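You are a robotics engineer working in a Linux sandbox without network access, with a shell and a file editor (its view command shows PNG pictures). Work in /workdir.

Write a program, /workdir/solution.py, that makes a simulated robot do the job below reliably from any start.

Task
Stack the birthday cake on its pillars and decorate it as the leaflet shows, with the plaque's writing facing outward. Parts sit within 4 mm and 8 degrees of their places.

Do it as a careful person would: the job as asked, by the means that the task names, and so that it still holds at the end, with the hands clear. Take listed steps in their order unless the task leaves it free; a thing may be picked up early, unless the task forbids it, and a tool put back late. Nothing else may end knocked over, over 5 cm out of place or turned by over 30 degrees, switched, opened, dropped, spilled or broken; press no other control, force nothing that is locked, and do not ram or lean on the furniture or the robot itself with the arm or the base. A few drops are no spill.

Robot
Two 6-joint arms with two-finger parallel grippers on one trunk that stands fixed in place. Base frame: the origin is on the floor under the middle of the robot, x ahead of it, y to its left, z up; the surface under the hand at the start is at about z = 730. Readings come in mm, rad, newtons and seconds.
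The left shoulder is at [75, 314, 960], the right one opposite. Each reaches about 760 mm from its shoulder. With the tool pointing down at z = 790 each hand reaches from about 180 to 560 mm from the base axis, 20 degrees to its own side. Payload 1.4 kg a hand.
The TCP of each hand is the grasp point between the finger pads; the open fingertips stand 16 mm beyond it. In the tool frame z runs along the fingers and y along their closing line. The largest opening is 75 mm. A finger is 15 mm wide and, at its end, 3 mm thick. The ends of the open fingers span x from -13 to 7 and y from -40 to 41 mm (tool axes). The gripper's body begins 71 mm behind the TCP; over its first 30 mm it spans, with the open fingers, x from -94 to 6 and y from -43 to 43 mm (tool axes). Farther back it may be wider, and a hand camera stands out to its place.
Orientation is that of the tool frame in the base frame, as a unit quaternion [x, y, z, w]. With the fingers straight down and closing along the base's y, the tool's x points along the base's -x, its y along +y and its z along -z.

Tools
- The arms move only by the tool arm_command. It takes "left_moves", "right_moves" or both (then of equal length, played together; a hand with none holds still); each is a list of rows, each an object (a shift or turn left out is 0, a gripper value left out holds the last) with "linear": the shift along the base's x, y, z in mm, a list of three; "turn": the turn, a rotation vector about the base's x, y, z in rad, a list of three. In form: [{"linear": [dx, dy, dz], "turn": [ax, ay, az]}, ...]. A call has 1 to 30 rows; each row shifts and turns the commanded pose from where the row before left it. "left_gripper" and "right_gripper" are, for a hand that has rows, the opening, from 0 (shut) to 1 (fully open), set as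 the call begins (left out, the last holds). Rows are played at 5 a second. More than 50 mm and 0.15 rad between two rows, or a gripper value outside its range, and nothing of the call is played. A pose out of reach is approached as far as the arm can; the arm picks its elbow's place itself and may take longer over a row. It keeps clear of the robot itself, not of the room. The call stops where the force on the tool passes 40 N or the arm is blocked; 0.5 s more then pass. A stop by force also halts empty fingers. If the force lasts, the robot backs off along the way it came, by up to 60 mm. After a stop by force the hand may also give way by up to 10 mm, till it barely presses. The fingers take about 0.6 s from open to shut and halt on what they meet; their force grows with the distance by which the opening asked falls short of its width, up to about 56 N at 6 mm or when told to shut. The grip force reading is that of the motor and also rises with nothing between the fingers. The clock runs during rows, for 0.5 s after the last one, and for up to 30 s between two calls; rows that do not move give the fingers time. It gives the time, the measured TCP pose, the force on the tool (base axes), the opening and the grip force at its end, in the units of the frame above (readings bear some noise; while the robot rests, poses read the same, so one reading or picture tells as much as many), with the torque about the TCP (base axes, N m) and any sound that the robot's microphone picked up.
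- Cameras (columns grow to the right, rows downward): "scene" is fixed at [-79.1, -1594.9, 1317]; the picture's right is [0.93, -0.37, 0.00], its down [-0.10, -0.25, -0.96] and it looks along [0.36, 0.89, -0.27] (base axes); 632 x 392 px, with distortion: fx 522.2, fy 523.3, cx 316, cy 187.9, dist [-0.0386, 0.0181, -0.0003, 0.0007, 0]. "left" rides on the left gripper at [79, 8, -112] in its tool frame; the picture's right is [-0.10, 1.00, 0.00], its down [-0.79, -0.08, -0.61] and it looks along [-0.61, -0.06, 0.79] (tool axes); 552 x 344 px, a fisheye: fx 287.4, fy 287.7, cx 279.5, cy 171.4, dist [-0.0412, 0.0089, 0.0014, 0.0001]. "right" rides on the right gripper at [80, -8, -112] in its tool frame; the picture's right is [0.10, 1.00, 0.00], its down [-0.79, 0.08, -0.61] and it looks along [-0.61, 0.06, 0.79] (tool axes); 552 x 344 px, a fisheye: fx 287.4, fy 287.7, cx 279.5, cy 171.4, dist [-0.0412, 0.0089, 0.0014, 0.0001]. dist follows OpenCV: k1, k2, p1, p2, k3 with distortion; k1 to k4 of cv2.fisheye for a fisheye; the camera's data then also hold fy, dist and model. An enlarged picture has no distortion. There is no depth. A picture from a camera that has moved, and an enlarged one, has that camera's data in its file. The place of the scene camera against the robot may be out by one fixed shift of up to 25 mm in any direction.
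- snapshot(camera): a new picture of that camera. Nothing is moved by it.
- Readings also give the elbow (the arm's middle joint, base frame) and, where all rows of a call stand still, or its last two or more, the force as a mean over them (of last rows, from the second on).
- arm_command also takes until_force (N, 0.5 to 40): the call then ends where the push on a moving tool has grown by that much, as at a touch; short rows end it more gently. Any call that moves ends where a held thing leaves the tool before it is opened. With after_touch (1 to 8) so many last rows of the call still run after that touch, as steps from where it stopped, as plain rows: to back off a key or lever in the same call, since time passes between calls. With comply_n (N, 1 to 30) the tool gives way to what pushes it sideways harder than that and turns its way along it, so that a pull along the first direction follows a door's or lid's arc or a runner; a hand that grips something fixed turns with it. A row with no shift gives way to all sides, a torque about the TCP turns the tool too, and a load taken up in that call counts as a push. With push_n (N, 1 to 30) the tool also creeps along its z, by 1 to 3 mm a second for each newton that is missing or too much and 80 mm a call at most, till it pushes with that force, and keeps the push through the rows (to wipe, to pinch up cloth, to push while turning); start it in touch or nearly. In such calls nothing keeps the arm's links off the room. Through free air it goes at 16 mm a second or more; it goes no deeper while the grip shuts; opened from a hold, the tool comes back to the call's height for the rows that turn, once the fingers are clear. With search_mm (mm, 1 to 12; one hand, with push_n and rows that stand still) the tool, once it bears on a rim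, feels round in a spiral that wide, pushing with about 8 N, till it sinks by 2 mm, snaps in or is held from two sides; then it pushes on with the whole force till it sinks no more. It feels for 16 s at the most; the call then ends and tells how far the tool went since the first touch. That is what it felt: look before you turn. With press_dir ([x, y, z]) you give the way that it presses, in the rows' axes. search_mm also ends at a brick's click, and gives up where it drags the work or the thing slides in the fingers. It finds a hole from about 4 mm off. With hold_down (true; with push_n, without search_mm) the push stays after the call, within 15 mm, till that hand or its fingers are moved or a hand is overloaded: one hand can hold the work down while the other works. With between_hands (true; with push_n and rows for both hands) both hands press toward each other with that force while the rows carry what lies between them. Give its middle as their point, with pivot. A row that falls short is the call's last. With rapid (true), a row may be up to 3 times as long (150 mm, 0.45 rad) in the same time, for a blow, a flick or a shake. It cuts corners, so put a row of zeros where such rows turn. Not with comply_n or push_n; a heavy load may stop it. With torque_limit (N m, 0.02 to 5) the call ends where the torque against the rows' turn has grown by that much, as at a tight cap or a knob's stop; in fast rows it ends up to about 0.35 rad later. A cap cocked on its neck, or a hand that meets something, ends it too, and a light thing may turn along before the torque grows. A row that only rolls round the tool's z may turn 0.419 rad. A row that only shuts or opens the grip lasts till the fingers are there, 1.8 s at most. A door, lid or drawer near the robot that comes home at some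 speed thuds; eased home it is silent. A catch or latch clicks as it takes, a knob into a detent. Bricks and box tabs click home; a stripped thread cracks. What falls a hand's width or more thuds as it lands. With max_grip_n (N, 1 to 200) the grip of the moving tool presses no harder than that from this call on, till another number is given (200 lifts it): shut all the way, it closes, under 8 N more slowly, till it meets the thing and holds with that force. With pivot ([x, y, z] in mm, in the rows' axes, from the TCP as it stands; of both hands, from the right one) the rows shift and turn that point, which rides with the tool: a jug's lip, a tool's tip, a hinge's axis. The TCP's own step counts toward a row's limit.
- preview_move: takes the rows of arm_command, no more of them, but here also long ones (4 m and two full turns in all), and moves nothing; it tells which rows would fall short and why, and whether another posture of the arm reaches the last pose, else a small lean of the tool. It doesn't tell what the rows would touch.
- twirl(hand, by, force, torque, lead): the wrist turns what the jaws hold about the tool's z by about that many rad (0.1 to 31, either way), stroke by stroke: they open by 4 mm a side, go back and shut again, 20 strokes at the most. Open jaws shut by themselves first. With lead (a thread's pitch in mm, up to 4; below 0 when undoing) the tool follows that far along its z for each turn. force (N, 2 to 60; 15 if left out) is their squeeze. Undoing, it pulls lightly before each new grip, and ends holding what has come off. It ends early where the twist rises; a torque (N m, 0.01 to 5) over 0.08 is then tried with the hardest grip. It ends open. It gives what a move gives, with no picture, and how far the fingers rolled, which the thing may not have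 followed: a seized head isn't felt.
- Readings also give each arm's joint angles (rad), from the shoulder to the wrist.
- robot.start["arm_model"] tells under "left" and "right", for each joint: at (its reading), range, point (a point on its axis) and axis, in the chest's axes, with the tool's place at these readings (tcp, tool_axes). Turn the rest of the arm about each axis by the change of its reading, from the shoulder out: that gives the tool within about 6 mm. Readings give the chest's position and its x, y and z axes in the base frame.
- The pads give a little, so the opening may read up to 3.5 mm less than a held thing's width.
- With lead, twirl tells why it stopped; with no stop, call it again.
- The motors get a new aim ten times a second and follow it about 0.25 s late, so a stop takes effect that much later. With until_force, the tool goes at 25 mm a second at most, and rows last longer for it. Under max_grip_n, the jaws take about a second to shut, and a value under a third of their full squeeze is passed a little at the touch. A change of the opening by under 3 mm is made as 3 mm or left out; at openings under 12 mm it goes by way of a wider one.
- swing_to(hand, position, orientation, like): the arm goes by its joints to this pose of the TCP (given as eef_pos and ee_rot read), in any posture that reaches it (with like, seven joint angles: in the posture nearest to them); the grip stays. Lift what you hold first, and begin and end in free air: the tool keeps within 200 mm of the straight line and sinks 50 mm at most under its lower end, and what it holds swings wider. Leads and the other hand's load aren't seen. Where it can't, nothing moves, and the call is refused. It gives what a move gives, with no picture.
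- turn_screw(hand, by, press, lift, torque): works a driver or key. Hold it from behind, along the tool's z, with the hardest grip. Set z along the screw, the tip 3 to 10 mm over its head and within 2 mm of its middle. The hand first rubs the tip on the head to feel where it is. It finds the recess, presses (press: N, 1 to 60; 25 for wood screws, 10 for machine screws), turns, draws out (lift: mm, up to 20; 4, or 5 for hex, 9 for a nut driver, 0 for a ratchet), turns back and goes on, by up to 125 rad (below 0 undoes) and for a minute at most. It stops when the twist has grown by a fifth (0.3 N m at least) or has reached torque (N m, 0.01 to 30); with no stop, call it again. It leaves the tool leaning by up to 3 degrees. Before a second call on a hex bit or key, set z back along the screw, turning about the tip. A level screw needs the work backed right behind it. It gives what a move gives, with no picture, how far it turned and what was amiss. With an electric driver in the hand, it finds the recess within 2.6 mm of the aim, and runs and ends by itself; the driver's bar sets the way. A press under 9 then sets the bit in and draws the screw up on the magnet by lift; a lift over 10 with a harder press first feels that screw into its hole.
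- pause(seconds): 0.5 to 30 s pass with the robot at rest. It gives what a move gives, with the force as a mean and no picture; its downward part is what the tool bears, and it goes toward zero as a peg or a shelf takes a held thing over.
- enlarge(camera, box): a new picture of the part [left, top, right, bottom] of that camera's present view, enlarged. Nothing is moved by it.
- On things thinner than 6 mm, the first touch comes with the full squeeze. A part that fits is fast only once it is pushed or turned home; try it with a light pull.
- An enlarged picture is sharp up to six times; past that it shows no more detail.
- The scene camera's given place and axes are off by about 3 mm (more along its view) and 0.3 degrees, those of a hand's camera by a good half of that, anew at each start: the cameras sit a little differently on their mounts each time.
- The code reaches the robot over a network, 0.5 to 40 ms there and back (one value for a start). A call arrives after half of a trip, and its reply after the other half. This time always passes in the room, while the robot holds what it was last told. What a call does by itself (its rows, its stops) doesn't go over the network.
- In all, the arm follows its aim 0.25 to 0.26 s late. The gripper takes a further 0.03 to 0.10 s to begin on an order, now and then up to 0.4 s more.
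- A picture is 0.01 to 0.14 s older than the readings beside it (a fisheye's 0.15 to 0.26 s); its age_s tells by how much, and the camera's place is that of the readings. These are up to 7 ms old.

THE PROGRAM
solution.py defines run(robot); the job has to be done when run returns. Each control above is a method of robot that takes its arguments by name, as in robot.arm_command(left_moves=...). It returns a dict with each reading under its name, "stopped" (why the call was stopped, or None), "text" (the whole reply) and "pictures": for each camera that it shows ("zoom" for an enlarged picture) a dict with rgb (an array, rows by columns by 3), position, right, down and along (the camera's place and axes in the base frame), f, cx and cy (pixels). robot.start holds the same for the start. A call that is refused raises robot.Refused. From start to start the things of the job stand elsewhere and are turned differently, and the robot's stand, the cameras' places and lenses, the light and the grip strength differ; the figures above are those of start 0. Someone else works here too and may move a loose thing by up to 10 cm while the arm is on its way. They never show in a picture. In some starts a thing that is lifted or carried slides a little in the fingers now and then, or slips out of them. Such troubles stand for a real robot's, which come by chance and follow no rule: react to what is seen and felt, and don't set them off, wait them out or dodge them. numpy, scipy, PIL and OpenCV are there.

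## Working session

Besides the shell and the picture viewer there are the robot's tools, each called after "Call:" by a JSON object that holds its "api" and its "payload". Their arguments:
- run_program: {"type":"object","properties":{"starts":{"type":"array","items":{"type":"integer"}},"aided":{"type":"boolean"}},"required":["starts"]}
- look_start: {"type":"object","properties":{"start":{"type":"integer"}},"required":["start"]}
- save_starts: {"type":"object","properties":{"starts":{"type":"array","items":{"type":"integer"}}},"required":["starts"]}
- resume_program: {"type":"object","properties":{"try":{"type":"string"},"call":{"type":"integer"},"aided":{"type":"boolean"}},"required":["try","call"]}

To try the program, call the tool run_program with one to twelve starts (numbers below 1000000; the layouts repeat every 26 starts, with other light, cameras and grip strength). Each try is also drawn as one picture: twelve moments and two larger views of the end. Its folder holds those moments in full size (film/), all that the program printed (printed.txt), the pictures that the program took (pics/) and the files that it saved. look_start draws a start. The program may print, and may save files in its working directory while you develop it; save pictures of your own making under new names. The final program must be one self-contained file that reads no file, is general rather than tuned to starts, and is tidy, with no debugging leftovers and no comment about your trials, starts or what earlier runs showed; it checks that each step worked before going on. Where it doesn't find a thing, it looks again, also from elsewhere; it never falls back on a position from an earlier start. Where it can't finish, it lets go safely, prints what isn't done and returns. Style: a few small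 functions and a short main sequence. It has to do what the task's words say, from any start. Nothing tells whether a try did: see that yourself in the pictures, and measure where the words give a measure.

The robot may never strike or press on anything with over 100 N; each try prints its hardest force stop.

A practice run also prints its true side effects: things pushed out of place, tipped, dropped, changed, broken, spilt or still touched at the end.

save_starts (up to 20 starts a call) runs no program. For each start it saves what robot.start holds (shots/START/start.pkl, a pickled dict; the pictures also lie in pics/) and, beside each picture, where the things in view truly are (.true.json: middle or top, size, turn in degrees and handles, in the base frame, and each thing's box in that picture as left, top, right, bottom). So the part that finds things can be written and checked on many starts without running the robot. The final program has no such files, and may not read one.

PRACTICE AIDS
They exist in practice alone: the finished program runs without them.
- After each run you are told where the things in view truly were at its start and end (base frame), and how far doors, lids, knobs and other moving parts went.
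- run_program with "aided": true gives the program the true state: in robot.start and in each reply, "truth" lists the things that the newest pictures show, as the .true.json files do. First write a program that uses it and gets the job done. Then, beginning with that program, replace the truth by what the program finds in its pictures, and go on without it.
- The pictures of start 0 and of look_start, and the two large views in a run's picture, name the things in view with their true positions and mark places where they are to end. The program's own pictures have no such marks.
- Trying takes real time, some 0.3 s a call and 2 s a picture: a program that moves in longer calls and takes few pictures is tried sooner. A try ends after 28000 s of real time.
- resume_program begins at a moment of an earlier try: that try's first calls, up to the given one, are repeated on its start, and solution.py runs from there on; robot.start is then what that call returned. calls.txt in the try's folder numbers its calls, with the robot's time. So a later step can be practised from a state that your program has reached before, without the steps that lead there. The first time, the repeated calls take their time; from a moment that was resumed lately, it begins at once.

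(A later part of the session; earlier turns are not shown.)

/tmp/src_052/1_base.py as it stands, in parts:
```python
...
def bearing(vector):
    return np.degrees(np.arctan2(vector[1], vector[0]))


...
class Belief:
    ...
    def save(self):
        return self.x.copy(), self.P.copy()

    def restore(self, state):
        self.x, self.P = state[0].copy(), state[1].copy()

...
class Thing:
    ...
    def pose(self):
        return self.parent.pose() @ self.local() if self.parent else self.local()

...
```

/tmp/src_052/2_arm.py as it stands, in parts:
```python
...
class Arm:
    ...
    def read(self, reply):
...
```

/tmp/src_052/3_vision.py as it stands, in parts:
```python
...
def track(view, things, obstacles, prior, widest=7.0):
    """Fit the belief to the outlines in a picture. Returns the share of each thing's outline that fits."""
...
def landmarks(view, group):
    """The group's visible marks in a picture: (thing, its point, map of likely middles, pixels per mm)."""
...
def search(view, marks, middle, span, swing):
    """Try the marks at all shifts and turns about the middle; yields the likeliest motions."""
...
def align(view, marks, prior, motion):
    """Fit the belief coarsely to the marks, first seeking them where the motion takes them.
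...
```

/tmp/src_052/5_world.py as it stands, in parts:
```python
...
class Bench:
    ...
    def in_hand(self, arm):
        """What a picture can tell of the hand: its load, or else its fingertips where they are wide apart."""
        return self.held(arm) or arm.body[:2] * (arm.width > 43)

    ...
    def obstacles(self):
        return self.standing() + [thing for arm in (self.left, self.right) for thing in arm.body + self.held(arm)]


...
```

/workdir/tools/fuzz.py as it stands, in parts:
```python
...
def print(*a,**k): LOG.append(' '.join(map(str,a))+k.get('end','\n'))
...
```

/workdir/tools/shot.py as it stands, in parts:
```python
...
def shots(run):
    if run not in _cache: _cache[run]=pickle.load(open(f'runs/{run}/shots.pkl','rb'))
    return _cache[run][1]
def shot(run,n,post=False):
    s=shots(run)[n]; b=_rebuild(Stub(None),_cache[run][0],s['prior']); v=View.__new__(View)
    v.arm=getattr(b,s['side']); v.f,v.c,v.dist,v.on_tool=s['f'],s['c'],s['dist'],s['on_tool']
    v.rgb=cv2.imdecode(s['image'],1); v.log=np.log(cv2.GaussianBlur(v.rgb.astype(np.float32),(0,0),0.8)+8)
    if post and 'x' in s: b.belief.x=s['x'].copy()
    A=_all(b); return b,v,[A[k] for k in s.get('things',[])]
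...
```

```bash
cd /workdir; cat src/5_world.py
```

```text
# ---------------------------------------------------------------- the bench

class Bench:
    """Both arms and all things, at first with only a rough idea of where these stand."""

    def __init__(self, robot):
        self.belief = Belief()
        self.left, self.right = Arm(robot, "left", self.belief), Arm(robot, "right", self.belief)
        self.things, self.found, self.homes, self.tries = [], set(), {}, collections.Counter()
        furniture = [box([150, 1200], [-900, 700], [TABLE, 690]), box([-150, 163], [-440, 440], [820, 910])]
        self.room = self.add("room", ([Solid(piece) for piece in furniture], []), None, (0, 0, 0), [0] * 6)
        self.cake = self.add("large tier", large_tier(), None, (610, -10, TABLE + 90), LOST)
        self.stand = self.add("stand", holder(lathe([(0, 63), (-55, 63)]), PILLAR_SEATS, 6.8), None, (520, -270, TABLE + 55), LOST)
        self.tier = self.add("small tier", small_tier(), self.stand, -PLATE_BOTTOM * UP, SEATED)
        self.block = self.add("block", holder(box([-57, 57], [-58, 58], [0, -49]), BLOCK_SEATS[:3], 5.6), None, (480, -450, TABLE + 49), LOST)
        self.pillars = [self.add("pillar", pillar(), self.block, seat, SEATED) for seat in BLOCK_SEATS[:3]]
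        self.plaque = self.add("plaque", plaque(), self.block, BLOCK_SEATS[3], SEATED)
        self.tray = self.add("tray", holder(box([-76, 76], [-130, 130], [0, -32]), TRAY_SEATS, 3.5), None, (510, 290, TABLE + 32), LOST)
        models = {"pink rose": rose("pink"), "yellow rose": rose("yellow"), "crown": crown(), "candle": candle()}
        for name, seat in zip(TRAY, TRAY_SEATS):
            self.add(name, models[name], self.tray, seat, SEATED)
        self.beyond = self.add("rest of the table", ([Solid(box([-150, 300], [-85, -400], [0, 130]))], []), None, (0, 0, 0), [0] * 6)
        self.found.add(self.room)

    def add(self, name, model, parent, place, sigma):
        thing = Thing(self.belief, name, *model).put(parent, frame(place), sigma)
        self.things.append(thing)
        if parent:
            self.homes[thing] = parent, np.array(place, float)
        return thing

    def other(self, arm):
        return self.left if arm is self.right else self.right

    def held(self, arm):
        return self.group(arm)[1:]

    def in_hand(self, arm):
        """What a picture can tell of the hand: its load, or else its fingertips where they are wide apart."""
        return self.held(arm) or arm.body[:2] * (arm.width > 43)

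    def group(self, root):
        """The thing and all that stands on it."""
        return [root] + [member for thing in self.things if thing.parent is root for member in self.group(thing)]

    def standing(self, *but):
        return [thing for root in self.found for thing in self.group(root) if thing not in but]

    def obstacles(self):
        return self.standing() + [thing for arm in (self.left, self.right) for thing in arm.body + self.held(arm)]


class Clearance:
    """Tells how far a hand, with its arm and its load, would be from the things round it.

    Fingers set to a `width` are meant to work close to things, and count as 6 mm farther off than they are.
    """

    def __init__(self, bench, arm, width=None, but=(), load=()):
        other = bench.other(arm)
        self.things = bench.standing(*but) + other.body + [other.camera] + bench.held(other)
        self.arm, self.around = arm, [(s, t.pose()) for t in self.things for s in t.solids if s.planes is not None]
        self.centres = np.array([apply(T, solid.centre) for solid, T in self.around])
        self.radii = np.array([solid.radius for solid, _ in self.around])
        half = (arm.width if width is None else width) / 2
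        self.hand = [(s, frame([0, y, 0]), 6 * bool(width and y and s in t.solids[:2]))
                     for t, y in zip(arm.body + [arm.camera], (half, -half, 0, 0)) for s in t.solids]
        self.hand += [(s, inv(arm.pose()) @ t.pose(), 0) for t in load for s in t.solids if s.planes is not None]

    def at(self, q, most=30.0):
        T, joints, _ = self.arm.chain(q)
        links, gap = np.r_[np.linspace(joints[4], joints[3], 3), np.linspace(joints[3], joints[2], 6)[1:]], most
        for solid, on_tool, allowance in self.hand:
            pose = T @ on_tool
            for k in np.flatnonzero(norm(self.centres - apply(pose, solid.centre), axis=1) < self.radii + solid.radius + gap):
                other, relative = self.around[k][0], inv(self.around[k][1]) @ pose
                gap = min(gap, allowance + other.distance(apply(relative, solid.points)).min(),
                          allowance + solid.distance(apply(inv(relative), other.points)).min())
        for k in np.flatnonzero(norm(self.centres - links[:, None], axis=2).min(0) < self.radii + 45 + gap):
            gap = min(gap, self.around[k][0].distance(apply(inv(self.around[k][1]), links)).min() - 45)
        return gap

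    def along(self, path, most=30.0):
        return -np.inf if path is None else min(self.at(q, most) for q in path)


def travel(bench, arm, goal):
    """Take the hand to the goal by the shortest clear way that leads over one stop near each end."""
    room, ends = Clearance(bench, arm, load=bench.held(arm)), [arm.q, arm.posture(goal)]
    if ends[1] is None:
        raise Trouble(f"the {arm.side} arm cannot reach")
    poses, gaps = [arm.pose(), goal], [room.at(q) for q in ends]

    def clear(path):
        for q in path[::2] + path[1::2]:
            T = arm.fk(q)
            needed = min(margin, *(gap - 2 + 0.4 * norm((T - end)[:2, 3]) for gap, end in zip(gaps, poses)))
            if room.at(q, needed) < needed:
                return False
        return True

    @functools.cache
    def leg(end, stop):
        """From an end straight up, and then aside to the stop."""
        corners = [raised(poses[end], 30)] * int(stop[2] > 30) + [frame(stop) @ poses[end]]
        path = arm.line(corners, 25, ends[end]) if any(stop) else []
        return [ends[end]] + path if path is not None and clear(path) else None

    shifts = [polar(radius, angle, z) for z in (0, 30, 60, 100, 150) for radius, angle in [(0, 0), *((80, a) for a in range(0, 360, 60))]]
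    length = lambda pair: norm(pair[0]) + norm(pair[1]) + norm(poses[0][:3, 3] + pair[0] - goal[:3, 3] - pair[1])
    routes = sorted(itertools.product(map(tuple, shifts), repeat=2), key=length)
    for margin in (22, 14, 7):
        leg.cache_clear()
        for first, last in itertools.islice(((a, b) for a, b in routes if leg(0, a) and leg(1, b)), 150):
            out, back = leg(0, first), leg(1, last)
            middle = list(np.linspace(out[-1], back[-1], int(np.abs(out[-1] - back[-1]).max() / 0.07) + 2))
            if clear(middle[1:-1]):
                return arm.follow(eased(out[1:] + middle[1:-1] + back[::-1]))
    raise Trouble(f"no clear way for the {arm.side} arm")


def park(bench, arm):
    side = 1 if arm is bench.left else -1
    pose = frame([270, 430 * side, 990], pointing(30 * side, 5))
    if norm((pose - arm.pose())[:3, 3]) > 100:
        travel(bench, arm, pose)


def root_of(thing):
    return root_of(thing.parent) if isinstance(thing.parent, Thing) else thing


def slacken(part, sigma):
    """Allow for a held part to have shifted between the pads, and to have swung about them."""
    part.loosen(sigma, UP * HOLDS[part.name].height)


def watch(bench, arm, thing, point, half, doubt=0):
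    """Take a close picture of the thing, of what stands with it and of the hand. Returns how well each one fits.

    `doubt` is how far (mm) the thing may be from its believed place, if that is too far for tracking alone.
    """
    for part in bench.held(arm):
        slacken(part, HELD)
    view, group, prior = View(arm, point, half), bench.group(root_of(thing)), bench.belief.save()
    if doubt:
        match(view, group, bench.obstacles(), prior, doubt)
    return track(view, group + bench.in_hand(arm), bench.obstacles(), prior)


def viewpoint(point, azimuth, pitch, distance, lean=22):
    """The tool pose from which the hand's camera sees the point in the free half of its picture."""
    R = pointing(azimuth, pitch)
    return frame(point - R @ (distance * rot([0, -np.radians(lean), 0])[:, 2] + EYE), R)


def recognise(bench, view, root):
    """Seek a thing, with all that stands on it, anywhere near its believed place in the picture."""
    group, prior = bench.group(root), bench.belief.save()
    marks = landmarks(view, group)
    for motion in search(view, marks, root.pose()[:3, 3], 150, 0.63 if root in (bench.tray, bench.block) else 0.42):
        if align(view, marks, prior, motion) > 0.6:
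            fits = track(view, group, set(bench.obstacles() + group), prior)
            if fits and np.mean(list(fits.values())) > 0.45:
                return True
        bench.belief.restore(prior)
    return False


def find(bench, arm, root):
    """Find a thing afresh, looking from one place after another."""
    park(bench, bench.other(arm))
    root.put(None, root.pose(), LOST)
    middle = root.pose()[:3, 3]
    for shift, side in itertools.product(([0, 0, 0], [-90, 0, 0], [80, 0, 0], [0, 90, 0], [0, -90, 0]), (0, 25)):
        azimuth = arm.azimuth(middle + shift) + (side if arm is bench.left else -side)
        poses = [viewpoint(middle + shift, azimuth, pitch, distance) for distance in (400, 320) for pitch in (15, 25, 35, 5)]
        for pose in [pose for pose in poses if arm.posture(pose) is not None][:1]:
            travel(bench, arm, pose)
            view = View(arm)
            track(view, bench.in_hand(arm), arm.body, bench.belief.save())
            if recognise(bench, view, root):
                bench.found.add(root)
                return
    raise Hopeless(f"the {root.name} was not found")


def confirm(bench, view, root):
    """Make sure that a thing, with all that stands on it, is within two centimetres of its believed place."""
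    group, obstacles, prior = bench.group(root), bench.obstacles(), bench.belief.save()
    match(view, group, obstacles, prior)
    fits = track(view, group, obstacles, prior)
    if not fits or np.mean(list(fits.values())) < 0.45:
        bench.belief.restore(prior)
        raise Moved(view.arm, root)


def approach(bench, arm, thing, pose):
    """Go to a pose near the thing and see that it still stands there. Returns that picture."""
    travel(bench, arm, pose)
    root_of(thing).loosen(NUDGED)
    view = View(arm, apply(arm.pose(), 40 * UP), 110)
    confirm(bench, view, root_of(thing))
    return view
```

```bash
cd /workdir; ls src; cat src/9_main.py; cat tools/shot.py; cat tools/run9.py; cat tools/dev.py | head -80
```

```text
1_base.py
2_arm.py
3_vision.py
4_models.py
5_world.py
6_parts.py
7_slide.py
8_tier.py
9_main.py
old


# ---------------------------------------------------------------- the job
# The large tier stands beyond the reach of the hands, so it is slid to where each step can be done: (spot, yaw).

FOR_PILLARS, FOR_ROSES, FOR_PLAQUE = ([430, -35], 0), ([350, -20], -3), ([435, -35], 0)
FOR_STACKING, STAND_BESIDE = [298, -62], [205, -68]


def survey(bench):
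    for arm, things in ((bench.left, (bench.tray, bench.cake)), (bench.right, (bench.cake, bench.stand, bench.block))):
        for thing in things:
            find(bench, arm, thing)
    bench.beyond.base = frame([450, bench.block.pose()[1, 3], TABLE])
    bench.found.add(bench.beyond)


def set_part(bench, arm, name, support, seat, station=None):
    """Set a part into its seat. If that is out of reach, the next try gets a new grasp and the large tier at the station."""
    try:
        transfer(bench, arm, name, support, seat)
    except Unreachable:
        put_back(bench, arm)
        if station:
            slide_cake(bench, *station)
        raise


def draw_nearer(bench, pillars):
    """Slide the large tier nearer by the pillars that it has so far; one pillar alone turns it as well."""
    x, y = bench.cake.pose()[:2, 3]
    slide_cake(bench, *[([x - 75, y], -15, 1), ([x - 75, (y - 35) / 2], 0, 1), FOR_ROSES][pillars - 1])


def check_writing(bench):
    """See that the outer face of the plaque shows light letters on the chocolate."""
    arm, plaque = bench.right, bench.plaque
    if plaque.parent is bench.cake:
        view = View(arm, apply(plaque.pose(), 17 * UP), 60)
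        face = view.project(apply(plaque.pose(), box([-2.5], range(-18, 19), range(8, 27))))
        shades = ndimage.map_coordinates(view.channel("light"), face.T[::-1], order=1)
        print('  writing', np.ptp(np.percentile(shades, [10, 90])))  # dev
        if np.ptp(np.percentile(shades, [10, 90])) < 1.5:
            raise Hopeless("no writing shows on its outer face")


def set_tier(bench):
    """Bring both tiers to where the two hands reach them together, and stack them.

    A far stand is first drawn straight toward the arm, as it would turn if it were drawn sideways from there.
    """
    x, y = bench.stand.pose()[:2, 3]
    if x > 556:
        shove(bench, bench.tier, free_spot([520, y + 15], 90, bench.block), 3.5)
    slide_cake(bench, FOR_STACKING, bearing(bench.tier.pose()[:3, 0]))
    shove(bench, bench.tier, bench.cake.pose()[:2, 3] + STAND_BESIDE, 3.5)
    stack(bench)


def return_stand(bench):
    """Slide the empty stand back to where it stood, or as near to that as the arm reaches."""
    if bench.stand not in bench.homes:
        return
    find(bench, bench.right, bench.stand)
    for short in range(0, 61, 12):
        with contextlib.suppress(Unreachable):
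            return shove(bench, bench.stand, bench.homes[bench.stand][1][:2] - [short, 0], 1.0)
    raise Hopeless("its place is out of reach")


def leaflet(bench):
    """The steps in order: what each one is, whether later ones depend on it, and how it is done."""
    left, right, cake, tier = bench.left, bench.right, bench.cake, bench.tier
    yield "finding the things", True, survey, ()
    for number, seat in enumerate(PILLAR_SEATS[::-1], 1):
        yield f"pillar {number}", True, set_part, (right, "pillar", cake, seat, FOR_PILLARS)
        yield f"drawing the cake nearer by pillar {number}", False, draw_nearer, (number,)
    for colour, seats in ROSE_SEATS.items():
        for number, seat in enumerate(seats, 1):
            yield f"{colour} rose {number}", False, set_part, (left, f"{colour} rose", cake, seat, FOR_ROSES)
    yield "the plaque", False, set_part, (right, "plaque", cake, PLAQUE_SEAT, FOR_PLAQUE)
    yield "the plaque facing outward", False, check_writing, ()
    yield "the small tier", True, set_tier, ()
    yield "the crown", False, set_part, (left, "crown", tier, np.zeros(3))
    for number, seat in enumerate(CANDLE_SEATS, 1):
        yield f"candle {number}", False, set_part, (left, "candle", tier, seat)
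    yield "putting the stand back", False, return_stand, ()


def persist(bench, step, *args, tries=7):
    """Do a step. After a mishap the hands withdraw, what has been moved is sought, and the step is taken up again."""
    for left in reversed(range(tries)):
        try:
            return step(bench, *args)
        except Trouble as trouble:
            print('TROUBLE', repr(trouble))  # dev
            withdraw(bench, bench.left)
            withdraw(bench, bench.right)
            if isinstance(trouble, Hopeless) or not left:
                raise
            if isinstance(trouble, Moved):
                find(bench, trouble.arm, trouble.thing)


def clear_hands(bench):
    """Put back what a hand still holds, open both hands and take them away."""
    for arm in (bench.left, bench.right):
        with contextlib.suppress(Trouble):
            persist(bench, put_back, arm, tries=3)
        with contextlib.suppress(Trouble):
            for part in bench.held(arm):
                arm.grip(HOLDS[part.name].opening)
                part.put(None, part.pose(), LOST)
            persist(bench, park, arm, tries=3)


def run(robot):
    bench, blocked = Bench(robot), False
    for words, needed, step, args in leaflet(bench):
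        try:
            if blocked:
                raise Hopeless("an earlier step is missing")
            persist(bench, step, *args)
        except Trouble as trouble:
            print(f"Not done: {words}: {trouble}")
            blocked = blocked or needed
            clear_hands(bench)
    clear_hands(bench)
# offline access to the logged pictures: b,view,things=shot('037_start29',5)
exec(open('tools/offb.py').read())
_keep=(track,View.take); exec(open('tools/log.py').read()); track,View.take=_keep
np.set_printoptions(precision=2,suppress=True,linewidth=200)
_cache={}
def shots(run):
    if run not in _cache: _cache[run]=pickle.load(open(f'runs/{run}/shots.pkl','rb'))
    return _cache[run][1]
def shot(run,n,post=False):
    s=shots(run)[n]; b=_rebuild(Stub(None),_cache[run][0],s['prior']); v=View.__new__(View)
    v.arm=getattr(b,s['side']); v.f,v.c,v.dist,v.on_tool=s['f'],s['c'],s['dist'],s['on_tool']
    v.rgb=cv2.imdecode(s['image'],1); v.log=np.log(cv2.GaussianBlur(v.rgb.astype(np.float32),(0,0),0.8)+8)
    if post and 'x' in s: b.belief.x=s['x'].copy()
    A=_all(b); return b,v,[A[k] for k in s.get('things',[])]
def at(run,name):
    m=pickle.load(open(f'runs/{run}/marks.pkl','rb'))[name]; return _rebuild(Stub(None),m['start'],m)
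def tr(bench):
    t=bench.left.robot.snapshot(camera='scene').get('truth',[]); print('  TRUE',[(x['name'][:5],x['centre'],x['yaw']+90) for x in t if 'tier' in x['name']])
import builtins as _b
_LOG=[]
def print(*a,**k):
    text=' '.join(map(str,a))+k.get('end','\n'); _LOG.append(text)
    if text.startswith(('Not done','CRASH','TROUBLE')): _b.print(text,end='')
    if text.startswith(('MARK','END')): open('log.txt','w').write(''.join(_LOG))
_leaflet=leaflet
def leaflet(bench):
    go='FROM' not in globals()
    for item in _leaflet(bench):
        if go:
            print('STEP',item[0]); yield item; mark(bench,item[0].replace(' ','_'))
            if item[0].replace(' ','_')==globals().get('UNTIL'): return
        go=go or item[0].replace(' ','_')==FROM
_run=run
def run(robot):
    global Bench
    import traceback
    if 'STATE' in globals():
        b=restore(robot); Bench=lambda r:b
    try: _run(robot)
    except Exception as e: print('CRASH',traceback.format_exc())
    finally: dump(); print('END')
def overlay(view, things, obstacles, scale=1):
    im = np.clip(np.exp(view.log) - 8, 0, 255)
    im = np.ascontiguousarray(np.clip(im[..., ::-1] * min(2.0, 215 / np.percentile(im, 99)), 0, 255).astype(np.uint8))
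    if scale != 1: im = cv2.resize(im, None, fx=scale, fy=scale, interpolation=cv2.INTER_CUBIC)
    px = lambda uv: np.int32(np.round(((uv + 0.5) * scale - 0.5) * 16))
    for t, s, p, n in outlines(view, things, obstacles):
        for uv in view.project(apply(t.pose(), p)): cv2.circle(im, tuple(px(uv)), 10, (0, 255, 0), -1, cv2.LINE_AA, 4)
    return im
```

```bash
cd /workdir; cat src/4_*.py | head -330; for s in 155 129 181 207 151 148 122 100; do echo == $s; head -c 900 runs/054_start$s/printed.txt; done
```

```text
# ---------------------------------------------------------------- the things
# A tier's frame lies in the middle of its top; a part's frame is where it meets the surface that it stands in.

TABLE = 730.0
PILLAR_SEATS = [polar(50, angle) for angle in (0, 120, -120)]
ROSE_SEATS = {"pink": [polar(94, angle) for angle in (-60, 60, -140, 140)],
              "yellow": [polar(94, angle) for angle in (-20, 20, -100, 100)]}
PLAQUE_SEAT = polar(91.5, 180)
CANDLE_SEATS = [polar(42, angle) for angle in (-60, 0, -120, 60, 180, 120)]
BLOCK_SEATS = np.array([(-28, -30, 0), (28, 30, 0), (28, -30, 0), (-28.3, 30, 1)])
TRAY_SEATS = box([-50.7, 0, 50.7], [104, 52, 0, -52, -104], [0])
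TRAY = (["pink rose", "yellow rose"] * 2 + ["yellow rose", "pink rose", "yellow rose", "pink rose", "crown"]
        + ["candle"] * 6)
PILLAR_HEIGHT, PLATE_TOP, PLATE_BOTTOM = 62.2, -55.5, -58.6

# How unsure a pose is (mm, rad): of a thing on the table, of a part in a hole, and of one between the pads.
LOST, NUDGED = [70, 70, 0.4, 0, 0, 0.3], [1, 1, 0, 0, 0, 0.006]
SEATED = [0.3, 0.3, 0.2, 0.008, 0.008, 0.01]
GRASPED, HELD = [0.6, 0.25, 0.5, 0.01, 0.03, 0.02], [0.12, 0.1, 0.12, 0.004, 0.008, 0.004]
BUMPED, SLID = [0.3, 0.2, 0.4, 0.02, 0.04, 0.01], [2.5, 0.3, 4, 0.02, 0.1, 0.02]


def holes(seats, bore, rim):
    """Outlines and marks of chamfered holes in the icing."""
    return ([Solid(lathe([(z, radius)], seat), colour, 0.25) for seat in seats
             for z, radius, colour in ((0, rim, "white"), (-1, bore, "dark"))], [(seat, "dark", bore + 1) for seat in seats])


def holder(points, seats, bore):
    """A piece of wood with holes in its top."""
    return [Solid(points), *(Solid(lathe([(0, bore)], seat), "dark", 0.5) for seat in seats)], [(seat, "dark", bore) for seat in seats]


def large_tier():
    roses, pillars = holes(ROSE_SEATS["pink"] + ROSE_SEATS["yellow"], 3.4, 5.5), holes(PILLAR_SEATS, 5.4, 7.5)
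    body = [Solid(lathe([(0, 111), (-2, 116), (-7, 118), (-55, 118)]), "white", 1.0),
            Solid(lathe([(-55, 119), (-78, 123)])), Solid(lathe([(-78, 140), (-90, 140)])),
            Solid(box([-4.1, 1.8], [-20.4, 20.4], [0]) + PLAQUE_SEAT, "dark", 0.25)]
    return body + roses[0] + pillars[0], roses[1] + pillars[1]


def small_tier():
    candles, centre = holes(CANDLE_SEATS, 2.9, 5.0), holes([np.zeros(3)], 3.6, 5.5)
    body = [Solid(lathe([(0, 56.8), (-2, 61.3), (-6.5, 63.1), (-35.1, 63.1)]), "white light", 0.6),
            Solid(lathe([(-35.1, 63.2)]), "cream"), Solid(lathe([(-38, 62), (-51, 62)])), Solid(lathe([(-51, 67), (PLATE_TOP, 67)])),
            Solid(lathe([(PLATE_TOP, 84), (PLATE_BOTTOM, 84)]), "white", 0.4),
            *(Solid(lathe([(-74, 3), (-71, 6), (PLATE_BOTTOM, 6)], seat), "white") for seat in PILLAR_SEATS)]
    return body + candles[0] + centre[0], candles[1] + centre[1]


def pin(length, radius, taper):
    """A pin, and once more its tip, so that this counts for more."""
    tip = [(-length, 0.3 * radius), (taper - length, radius)]
    return [Solid(lathe(tip + [(top, radius)]), "white", 0.25) for top in (2, taper - length + 1)]


def pillar():
    profiles = [(2, 10.45), (50, 10.45)], [(47, 12.5), (60.5, 12.5), (PILLAR_HEIGHT, 11)]
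    foot, socket = Solid(lathe([(0, 12.7), (4.1, 13), (4.8, 12.2)]), "white"), Solid(lathe([(60.6, 6.6)]), "dark")
    return ([*pin(42.7, 4.8, 6), foot, *(Solid(lathe(profile), "white dark light") for profile in profiles), socket],
            [(UP * PILLAR_HEIGHT, "dark", 5.5), (UP * 58, "white", 13), (UP * 5, "white", 13)])


def plaque():
    """Its tab, its body, and a cover for the seam between them, which is no outline."""
    faces = -2.3, 2.3
    tab = np.r_[box(faces, [-19.6, 19.6], [-8.2, 0]), box(faces, [-17.8, 17.8], [-10.1])]
    body = [np.r_[x, (polar(5.7, angle)[:2] + [20, 11.9]) * [sy, sz] + [0, 17.6]]
            for x, sy, sz in box(faces, [-1, 1], [-1, 1]) for angle in range(0, 91, 30)]
    return [Solid(tab, "dark"), Solid(body, "dark"), Solid(box([-4.8, 4.8], [-19.6, 19.6], [0, 3]))], []


def rose(colour):
    head = lathe([(0, 6), (3, 12.4), (9, 16), (16.4, 16.2), (20, 9.3)])
    return [*pin(23.7, 3, 3.2), Solid(head, colour, 0.9), Solid(lathe([(20.8, 3.2)]), "light", 0.2)], [(UP * 12, colour, 14)]


def crown():
    body = [Solid(lathe([(0, 12.9), (16, 14.2)]), "yellow"), Solid(lathe([(16, 14.2), (31, 15.5)]))]
    return [*pin(24, 3.05, 3.2), *body], [(UP * 14, "yellow", 14)]


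def candle():
    profiles = [(2, 6.9), (12, 7.35)], [(11.6, 3.9), (55, 4), (58.5, 2)]
    return [*pin(19, 2.4, 3), *(Solid(lathe(profile), "blue") for profile in profiles), Solid(lathe([(58, 0.6), (60, 0.6)]))], [(UP * 7, "blue", 6)]


# How each part is held: grip height, opening, width between the pads, squeeze, length of its pin, hand pitches.
Hold = collections.namedtuple("Hold", "height opening width force pin pitches")
HOLDS = {"pillar": Hold(47, 45, 22.5, 35, 42.7, (25, 30, 20, 35, 40, 45, 50, 55)),
         "plaque": Hold(27, 72, 50.4, 20, 10, (20, 15, 25, 30, 35, 40, 45)),
         "pink rose": Hold(19, 48, 30, 20, 23.7, (25, 30, 20, 35, 15, 40)),
         "yellow rose": Hold(19, 48, 30, 20, 23.7, (25, 30, 20, 35, 15, 40)),
         "crown": Hold(21, 46, 28.5, 20, 24, (30, 35, 25, 40, 45, 20)),
         "candle": Hold(32, 24, 6.4, 25, 19, (30, 35, 25, 40, 45, 20))}
== 155
== 129
== 181
== 207
== 151
== 148
== 122
== 100
```

```bash
cd /workdir; sed -n 1,330p src/3_vision.py; cat tools/log.py
```

```text
# ---------------------------------------------------------------- vision

# Weights on log red, green and blue that make a colour stand out, and the contrast to expect of it.
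COLOURS = {"pink": ((1, -2, 1), 0.8), "yellow": ((0, 1, -1), 0.7), "blue": ((-1, 0, 1), 0.8), "cream": ((-1, 2, -1), 0.8),
           "white": ((-1.075, -0.06, 0.985), 0.2), "dark": ((-0.5, -0.4, -0.1), 0.4), "light": ((0.5, 0.4, 0.1), 0.25)}


class View:
    """A picture from a hand camera, whole or enlarged round a point; valid while that arm rests."""

    def __init__(self, arm, point=None, half=None):
        self.arm = arm
        arm.belief.loosen(arm.drift, [0.0008] * 6)
        if point is None:
            self.take(arm.robot.snapshot(camera=arm.side)["pictures"][arm.side])
        else:
            self.take(arm.robot.start["pictures"][arm.side], arm.zero)
            size = np.clip(half * self.f[0] / norm(point - self.pose()[:3, 3]), 35, 150)
            centre = np.clip(self.project(point), size, np.array(self.log.shape[1::-1]) - size)
            corners = [int(v) for v in (*(centre - size), *(centre + size))]
            self.take(arm.robot.enlarge(camera=arm.side, box=corners)["pictures"]["zoom"])

    def take(self, picture, q=None):
        self.log = np.log(cv2.GaussianBlur(picture["rgb"].astype(np.float32), (0, 0), 0.8) + 8)
        self.f = np.array([picture["f"], picture.get("fy", picture["f"])])
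        self.c, self.dist = np.array([picture["cx"], picture["cy"]]), picture.get("dist")
        axes = Rotation.from_matrix(np.array([picture[k] for k in ("right", "down", "along")]).T).as_matrix()
        self.on_tool = inv(self.arm.as_read(self.arm.q if q is None else q)) @ frame(picture["position"], axes)

    def pose(self):
        return self.arm.camera.pose() @ self.on_tool

    def project(self, X, pose=None):
        X = apply(inv(self.pose() if pose is None else pose), X)
        if self.dist is None:
            return X[..., :2] / np.maximum(X[..., 2:], 1) * self.f + self.c
        r = norm(X[..., :2], axis=-1, keepdims=True) + 1e-9
        angle = np.arctan2(r, X[..., 2:])
        return X[..., :2] / r * angle * np.polyval([*self.dist[::-1], 1], angle ** 2) * self.f + self.c

    def channel(self, colour):
        weights, contrast = COLOURS[colour]
        return self.log @ np.float32(weights) / contrast

    def inside(self, uv):
        framed = np.all((uv > 3) & (uv < np.array(self.log.shape[1::-1]) - 4), -1)
        return framed if self.dist is None else framed & (norm(uv - self.c, axis=-1) < 285)

    def spots(self, colour, radius):
        """How much each pixel looks like the middle of a spot of that colour and size."""
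        image = cv2.GaussianBlur(self.channel(colour), (0, 0), 0.35 * radius)
        ring = [cv2.warpAffine(image, np.c_[np.eye(2), polar(1.8 * radius + 1, angle)[:2]], image.shape[::-1],
                               borderMode=cv2.BORDER_REPLICATE) for angle in range(0, 360, 30)]
        spots = image - np.sort(ring, axis=0)[-3 if colour == "dark" else -5]
        for thing in self.arm.body[:2]:
            for solid in thing.solids:
                uv = self.project(apply(thing.pose(), solid.points))
                cv2.fillConvexPoly(spots, cv2.convexHull(np.int32(np.clip(uv, -9999, 9999))), 0)
        return spots


def hidden(eye, X, things, owners=None, margin=1.0):
    """Which of the points X do the things hide from the eye? No point is hidden by its owner."""
    result = np.zeros(len(X), bool)
    rays = (X - eye) / norm(X - eye, axis=1)[:, None]
    for thing in things:
        T = thing.pose()
        for solid in (s for s in thing.solids if s.planes is not None):
            centre = apply(T, solid.centre) - eye
            near = centre @ centre - (rays @ centre) ** 2 < (solid.radius + margin) ** 2
            if owners is not None:
                near &= owners != id(solid) + id(thing)
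            if near.any():
                result[near] |= solid.hides(apply(inv(T), eye), apply(inv(T), X[near]), margin)
    return result


def outlines(view, things, obstacles):
    """Points on the visible outlines of the things: (thing, solid, local points, normals in the picture)."""
    found, X, pose = [], [], view.pose()
    for thing in things:
        T = thing.pose()
        for solid in (s for s in thing.solids if s.colours):
            uv = view.project(apply(T, solid.points), pose)
            if not view.inside(uv).any() or apply(inv(pose) @ T, solid.points)[:, 2].min() < 10:
                continue
            hull = cv2.convexHull(np.float32(uv), returnPoints=False).ravel()
            sides = np.roll(uv[hull], -1, 0) - uv[hull]
            ends = np.r_[0, np.cumsum(norm(sides, axis=1) + 1e-9)]
            along = np.linspace(0, ends[-1], int(np.clip(ends[-1] / 5, 10, 70)), endpoint=False)
            k = np.searchsorted(ends, along, "right") - 1
            share = ((along - ends[k]) / np.diff(ends)[k])[:, None]
            points = (1 - share) * solid.points[hull[k]] + share * solid.points[np.roll(hull, -1)[k]]
            normals = sides[k] @ [[0, -1], [1, 0]] / np.diff(ends)[k, None]
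            found.append((thing, solid, points, normals))
            X.append(apply(T, points))
    if not found:
        return []
    X = np.concatenate(X)
    owners = np.concatenate([[id(solid) + id(thing)] * len(points) for thing, solid, points, _ in found])
    seen = view.inside(view.project(X)) & ~hidden(pose[:3, 3], X, obstacles, owners)
    seen = np.split(seen, np.cumsum([len(item[2]) for item in found]))
    return [(t, s, p[keep], n[keep]) for (t, s, p, n), keep in zip(found, seen) if keep.sum() > 2]


def sensitivity(view, thing, X, normals):
    """How the states move the points' pixels along the normals; also their pixels and pixels per mm."""
    pose = view.pose()
    uv, *moved = view.project(X + np.r_[np.zeros((1, 3)), np.eye(3)][:, None] * 0.01, pose)
    g = ((moved - uv) * normals).sum(-1).T / 0.01
    return np.c_[g, np.cross(X, g)] @ (thing.twists() - view.arm.camera.twists()), uv, norm(g, axis=1)


def find_edges(images, uv, normals, reach, span):
    """Along each normal, the offset at which one of the images falls most, and by how much it falls."""
    steps, rows = np.linspace(-1, 1, 31), np.arange(len(uv))
    offsets = steps * reach[:, None]
    pixels = [(uv[:, None] + (offsets + side * span[:, None])[..., None] * normals[:, None]).transpose(2, 0, 1)[::-1] for side in (-1, 1)]
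    fall = np.max([np.subtract(*(ndimage.map_coordinates(image, at, order=1, mode="nearest") for at in pixels)) for image in images], 0)
    peaks = (fall[:, 1:-1] >= fall[:, :-2]) & (fall[:, 1:-1] >= fall[:, 2:])
    k = (np.clip(fall[:, 1:-1], 0, 0.8) * peaks * (1 - 0.7 * steps[1:-1] ** 2)).argmax(1) + 1
    a, b, c = fall[rows, k - 1], fall[rows, k], fall[rows, k + 1]
    fine = np.clip(0.5 * (a - c) / np.minimum(a - 2 * b + c, -1e-6), -0.5, 0.5)
    return offsets[rows, k] + fine * reach / 15, b * peaks[rows, k - 1]


def track(view, things, obstacles, prior, widest=7.0):
    """Fit the belief to the outlines in a picture. Returns the share of each thing's outline that fits."""
    belief = view.arm.belief
    P, images = belief.P, {colour: view.channel(colour) for colour in COLOURS}
    for number, narrowing in enumerate([1, 0.7, 0.45, 0.3, 0.15, 0, 0]):
        if number % 2 == 0:
            samples = outlines(view, things, obstacles)
        rows, fits = [], {}
        for thing, solid, points, normals in samples:
            H, uv, scale = sensitivity(view, thing, apply(thing.pose(), points), normals)
            sigma = np.hypot(solid.sigma * scale, 0.3)
            doubt = np.minimum(3 * np.sqrt(np.abs((H @ P * H).sum(1))), widest * scale)
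            reach = narrowing * doubt + 3 * sigma + 1
            offset, fall = find_edges([images[colour] for colour in solid.colours], uv, normals, reach, np.maximum(1.2, reach / 12))
            trust = np.clip(4 * fall - 0.5, 0, 1) / (1 + (2.5 * offset / reach) ** 2) ** (1 + (narrowing < 0.4))
            rows.append((H, offset, trust / sigma ** 2 * min(1, 8 / len(uv))))
            fits.setdefault(thing, []).extend((fall > 0.2) & (np.abs(offset) < 2 * sigma + 0.3))
        if rows:
            belief.update(prior, *(np.concatenate(column) for column in zip(*rows)))
    return {thing: np.mean(fit) for thing, fit in fits.items() if len(fit) > 12}


def match(view, things, obstacles, prior, span=18):
    """Fit the belief coarsely by sliding the things' outlines over the picture as a whole."""
    samples, pose = outlines(view, things, obstacles), view.pose()
    grid = np.arange(-span, span + 1, 1.5)
    shifts, score, slopes = box(grid, grid, [-10, -5, 0, 5, 10]) @ pose[:3, :3].T, 0, {}
    if not samples:
        return
    X = [apply(thing.pose(), points) for thing, _, points, _ in samples]
    blur = 1.2 * view.f[0] / np.median(norm(np.concatenate(X) - pose[:3, 3], axis=1))
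    for colour in {solid.colours[0] for _, solid, _, _ in samples}:
        slopes[colour] = np.stack(np.gradient(cv2.GaussianBlur(view.channel(colour), (0, 0), blur))[::-1], -1) * 2.5 * blur
    for (_, solid, _, normals), points in zip(samples, X):
        some = slice(0, None, len(points) // 12 + 1)
        uv = view.project(points[some] + shifts[:, None], pose)
        u, v = np.int32(np.clip(uv + 0.5, 0, np.array(view.log.shape[1::-1]) - 1)).transpose(2, 0, 1)
        score += (np.clip(-(slopes[solid.colours[0]][v, u] * normals[some]).sum(-1), -0.1, 0.4) * view.inside(uv)).sum(1)
    shift = shifts[np.argmax(score * (1 - 0.2 * norm(shifts, axis=1) / span))]
    aims = [view.project(points.mean(0) + shift, pose) for points in X]
    for _ in range(3):
        rows = []
        for (thing, _, points, _), aim in zip(samples, aims):
            H, uv, scale = sensitivity(view, thing, apply(thing.pose(), [points.mean(0)] * 2), np.eye(2))
            rows.append((H, aim - uv[0], 1 / len(aims) / scale ** 2))
        view.arm.belief.update(prior, *(np.concatenate(column) for column in zip(*rows)))


def landmarks(view, group):
    """The group's visible marks in a picture: (thing, its point, map of likely middles, pixels per mm)."""
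    found, maps, eye = [], {}, view.pose()[:3, 3]
    for thing in group:
        for point, colour, radius in thing.marks:
            if hidden(eye, apply(thing.pose(), [point]), [other for other in group if other is not thing]).any():
                continue
            scale = view.f[0] / norm(apply(thing.pose(), point) - eye)
            key = colour, 1.25 ** round(np.log(np.clip(radius * scale, 2, 50)) / np.log(1.25))
            if key not in maps:
                maps[key] = view.spots(*key)
            found.append((thing, point, maps[key], scale))
    return found


def search(view, marks, middle, span, swing):
    """Try the marks at all shifts and turns about the middle; yields the likeliest motions."""
    grid = np.arange(-span, span + 1, 5.0)
    shifts, turns = box(grid, grid, [0]), [rot(UP * angle) for angle in np.arange(-swing, swing + 0.01, 0.07)]
    score = 0
    for thing, point, spots, scale in marks:
        spots = ndimage.maximum_filter(np.clip(spots, 0, 0.5), int(8 * scale) | 1)
        spots = cv2.GaussianBlur(spots, (0, 0), 2.5 * scale)
        X = middle + np.array([R @ (apply(thing.pose(), point) - middle) for R in turns])
        uv = view.project(X[:, None] + shifts)
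        score += view.inside(uv) * ndimage.map_coordinates(spots, uv.transpose(2, 0, 1)[::-1], order=1)
    for _ in range(5):
        turn, shift = np.unravel_index(score.argmax(), score.shape)
        yield frame(middle + shifts[shift], turns[turn]) @ frame(-middle)
        score[max(turn - 3, 0):turn + 4, norm(shifts - shifts[shift], axis=1) < 15] = 0


def align(view, marks, prior, motion):
    """Fit the belief coarsely to the marks, first seeking them where the motion takes them.

    Returns the share of the marks that were met.
    """
    marks = [mark for mark in marks if view.inside(view.project(apply(motion @ mark[0].pose(), mark[1])))]
    for reach in (10, 8, 5, 4):
        met = []
        for thing, point, spots, scale in marks:
            guess, size = view.project(apply(motion @ thing.pose(), point)), int(reach * scale) + 2
            if view.inside(guess):
                patch = cv2.getRectSubPix(spots, (2 * size + 1,) * 2, guess)
                offset = np.array(np.unravel_index(patch.argmax(), patch.shape))[::-1] - size
                if patch.max() > 0.1 and norm(offset) < size - 0.5:
                    met.append((thing, point, guess + offset, 1 / (0.5 + 4 * scale ** 2 + 0.1 * offset @ offset)))
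        for _ in range(3 if met else 0):
            rows = []
            for thing, point, spot, weight in met:
                H, uv, _ = sensitivity(view, thing, apply(thing.pose(), [point, point]), np.eye(2))
                rows.append((H, spot - uv[0], np.full(2, weight)))
            view.arm.belief.update(prior, *(np.concatenate(column) for column in zip(*rows)))
        motion = np.eye(4)
    return len(met) / max(len(marks), 4)


# ---- development logging
import pickle as _pickle
np.set_printoptions(precision=1, suppress=True, linewidth=200)
SHOTS, MARKS, CURRENT = [], {}, {}
def _all(b): return b.things + [t for a in (b.left, b.right) for t in a.body + [a.camera]] + [b.left, b.right]
def _state(b, dtype=float):
    A = _all(b); used = np.flatnonzero(np.diag(b.belief.P) > 0)
    return dict(x=b.belief.x.copy(), used=used, P=b.belief.P[np.ix_(used, used)].astype(dtype), found=[A.index(t) for t in b.found],
                homes={A.index(t):(A.index(h[0]) if h[0] else None,h[1]) for t,h in b.homes.items()}, things=[(A.index(t.parent) if t.parent else None, t.base) for t in A[:-2]],
                arms=[{k: v for k, v in vars(a).items() if k not in ('robot', 'belief', 'camera', 'body')} for a in A[-2:]])
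def _start(robot):
    start = {k: v for k, v in robot.start.items() if k != 'truth'}
    start['pictures'] = {c: dict(p, rgb=p['rgb'].shape) for c, p in start['pictures'].items()}
    return start
def _rebuild(robot, start, s):
    robot.start = dict(start, pictures={c: dict(p, rgb=np.zeros(p['rgb'], np.uint8)) for c, p in start['pictures'].items()})
    keep = Arm.synchronise; Arm.synchronise = lambda self: None
    b = Bench(robot); Arm.synchronise = keep; A = _all(b)
    b.belief.x, b.found = s['x'].copy(), {A[k] for k in s['found']}
    b.belief.P[:] = 0; b.belief.P[np.ix_(s['used'], s['used'])] = s['P']
    for t, (p, base) in zip(A, s['things']): t.parent, t.base = (None if p is None else A[p]), base
    for k,(p,seat) in s.get('homes',{}).items(): b.homes[A[k]]=(None if p is None else A[p]),seat
    for a, d in zip(A[-2:], s['arms']): vars(a).update(d)
    return b
_init = Bench.__init__
def _bench_init(self, robot): _init(self, robot); CURRENT['bench'] = self
Bench.__init__ = _bench_init
_take = View.take
def _view_take(self, picture, q=None):
    _take(self, picture, q); b = CURRENT['bench']
    if q is None:
        self.n = len(SHOTS)
        SHOTS.append(dict(side=self.arm.side, f=self.f, c=self.c, dist=self.dist, on_tool=self.on_tool, prior=_state(b, np.float32),
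                          image=cv2.imencode('.png', picture['rgb'])[1]))
View.take = _view_take
_track = track
def track(view, things, obstacles, prior, *a, **k):
    fits = _track(view, things, obstacles, prior, *a, **k)
    im = overlay(view, things, obstacles); n = view.n; A = _all(CURRENT['bench'])
    SHOTS[n].update(things=[A.index(t) for t in things], fits={A.index(t): v for t, v in fits.items()}, x=view.arm.belief.x.copy())
    cv2.putText(im, f"{n} " + " ".join(f"{t.name[:2]}{v:.1f}" for t, v in list(fits.items())[:8]), (4, im.shape[0] - 6), cv2.FONT_HERSHEY_SIMPLEX, 0.5, (0, 255, 255), 1)
    cv2.imwrite(f"ov_{n:03d}.jpg", im); print(f'[{n}]', end='')
    return fits
def dump():
    _pickle.dump((_start(CURRENT['bench'].left.robot), SHOTS), open('shots.pkl', 'wb'))
def truth(robot, name, camera='scene'):
    return [(t['centre'], t['yaw'], t['tilt']) for t in robot.snapshot(camera=camera).get('truth', []) if name in t['name']]
def mark(b, name):
    """checkpoint for resumed tries"""
    robot = b.left.robot; r = robot.pause(seconds=0.5)
    MARKS[name] = dict(_state(b), clock=r['clock'], start=_start(robot))
    _pickle.dump(MARKS, open('marks.pkl', 'wb')); print('MARK', name, r['clock'])
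def restore(robot):
    import base64, zlib
    s = _pickle.loads(zlib.decompress(base64.b64decode(STATE)))
    return _rebuild(robot, s['start'], s)
```

```bash
cd /workdir; export OMP_NUM_THREADS=1; grep -n BLOCKS -A4 tools/fuzz.py | head -12; for s in 155 129 181 207 151 148 122 100; do echo == $s; head -c 400 runs/054_start$s/log.txt; done
cat > /tmp/rec.py <<'E'
import sys
exec(open('tools/shot.py').read())
for run in sys.argv[1:]:
    S=shots(run)
    for n,s in enumerate(S[:12]):
        if s['dist'] is None: continue
        b,v,things=shot(run,n)
        lost=[t for t in (b.tray,b.cake,b.stand,b.block) if b.belief.P[t.index,t.index][0,0]>1000 and not np.any(b.belief.x[t.index]) ]
        # the root that is sought: first lost in survey order for this arm
        order=(b.tray,b.cake) if v.arm is b.left else (b.cake,b.stand,b.block)
        cand=[t for t in order if b.belief.P[t.index,t.index][0,0]>1000]
        if not cand: continue
        root=cand[0]
        track(v, b.in_hand(v.arm), v.arm.body, b.belief.save())
        group,prior=b.group(root),b.belief.save()
        marks=landmarks(v,group); out=[]
        for motion in search(v, marks, root.pose()[:3, 3], 150, 0.63 if root in (b.tray, b.block) else 0.42):
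            a=align(v,marks,prior,motion)
            if a>0.6:
                fits=track(v,group,set(b.obstacles()+group),prior); T=root.pose()
                out.append(f"a{a:.2f} f{np.mean(list(fits.values()) or 0):.2f} n{len(fits)} ({T[0,3]:.0f},{T[1,3]:.0f},{bearing(T[:3,0]):.0f})")
            b.belief.restore(prior)
        print(run,n,root.name,' | '.join(out))
E
(python3 /tmp/rec.py 054_start155 054_start129 054_start181 054_start207 > /tmp/r1.txt 2>&1 &) ; python3 /tmp/rec.py 054_start151 054_start148 054_start122 054_start100 > /tmp/r2.txt 2>&1; sleep 3; cat /tmp/r1.txt /tmp/r2.txt | grep -v " tray \| large"
```

```text
5:BLOCKS=dict([(0, (384, -445, 10)), (1, (486, -487, 0)), (2, (537, -431, -13)), (3, (388, -438, 18)), (4, (379, -371, -7)), (5, (514, -497, 0)), (6, (406, -471, 11)), (7, (375, -420, 2)), (8, (540, -499, 4)), (9, (459, -490, -12)), (10, (364, -400, 34)), (11, (445, -491, -14)), (12, (471, -478, -24)), (13, (598, -411, -13)), (14, (403, -460, -9)), (15, (453, -480, 17)), (16, (360, -443, 33)), (17, (496, -493, 18)), (18, (622, -487, -12)), (19, (410, -432, 5)), (20, (566, -482, -13)), (21, (545, -454, 3)), (22, (598, -423, -9)), (23, (420, -366, 14)), (24, (543, -466, -16)), (25, (611, -433, 17))])
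6-MODE=sys.argv[1]; LOG=[]
7-def print(*a,**k): LOG.append(' '.join(map(str,a))+k.get('end','\n'))
8-_grip,_grasp,_layout,_leaflet,_approach,_Bench=Arm.grip,grasp,layout,leaflet,approach,Bench
9-def grip(s,w,f=200):
--
32:    b=_layout(s); x,y,a=BLOCKS[s]; b.block.put(None,frame([x,y,779],turned(a)),[0]*6)
33-    if 'j' in MODE:
34-        for t,sa in((b.cake,3),(b.stand,3),(b.tray,8),(b.block,8)): displace(b,t,lambda:(rng.normal(0,15,2),rng.normal(0,sa)))
35-    for arm in (b.left,b.right):
36-        i=np.r_[arm.offset,arm.shift]; b.belief.x[i]=rng.multivariate_normal(np.zeros(9),b.belief.P[np.ix_(i,i)],check_valid='ignore')
== 155
STEP finding the things
[0][0][1][1][2][2][3][3][4][4]MARK finding_the_things 42.9
END
== 129
STEP finding the things
[0][0][1][1][2][2][3][3][4][4]MARK finding_the_things 42.1
END
== 181
STEP finding the things
[0][0][1][1][2][2][3][3][4][4][4][5][6][7][8][8]MARK finding_the_things 63.5
END
== 207
STEP finding the things
[0][0][1][1][2][2][3][3][4][4][4]MARK finding_the_things 40.6
END
== 151
STEP finding the things
[0][0][1][1][2][2][3][3][4][4]MARK finding_the_things 42.3
END
== 148
STEP finding the things
[0][0][1][1][2][2][3][3][4][4]MARK finding_the_things 41.0
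END
== 122
STEP finding the things
[0][0][1][1][2][2][3][3][4][5][5]MARK finding_the_things 45.4
END
== 100
STEP finding the things
[0][0][1][1][2][3][4][5][5][5][6][6][7][7]MARK finding_the_things 60.6
END
Traceback (most recent call last):
  File "/tmp/rec.py", line 8, in <module>
    lost=[t for t in (b.tray,b.cake,b.stand,b.block) if b.belief.P[t.index,t.index][0,0]>1000 and not np.any(b.belief.x[t.index]) ]
                                                        ~~~~~~~~~~~~~~~~~~~~~~~~~~~^^^^^
IndexError: too many indices for array: array is 1-dimensional, but 2 were indexed
Traceback (most recent call last):
  File "/tmp/rec.py", line 8, in <module>
    lost=[t for t in (b.tray,b.cake,b.stand,b.block) if b.belief.P[t.index,t.index][0,0]>1000 and not np.any(b.belief.x[t.index]) ]
                                                        ~~~~~~~~~~~~~~~~~~~~~~~~~~~^^^^^
IndexError: too many indices for array: array is 1-dimensional, but 2 were indexed
```

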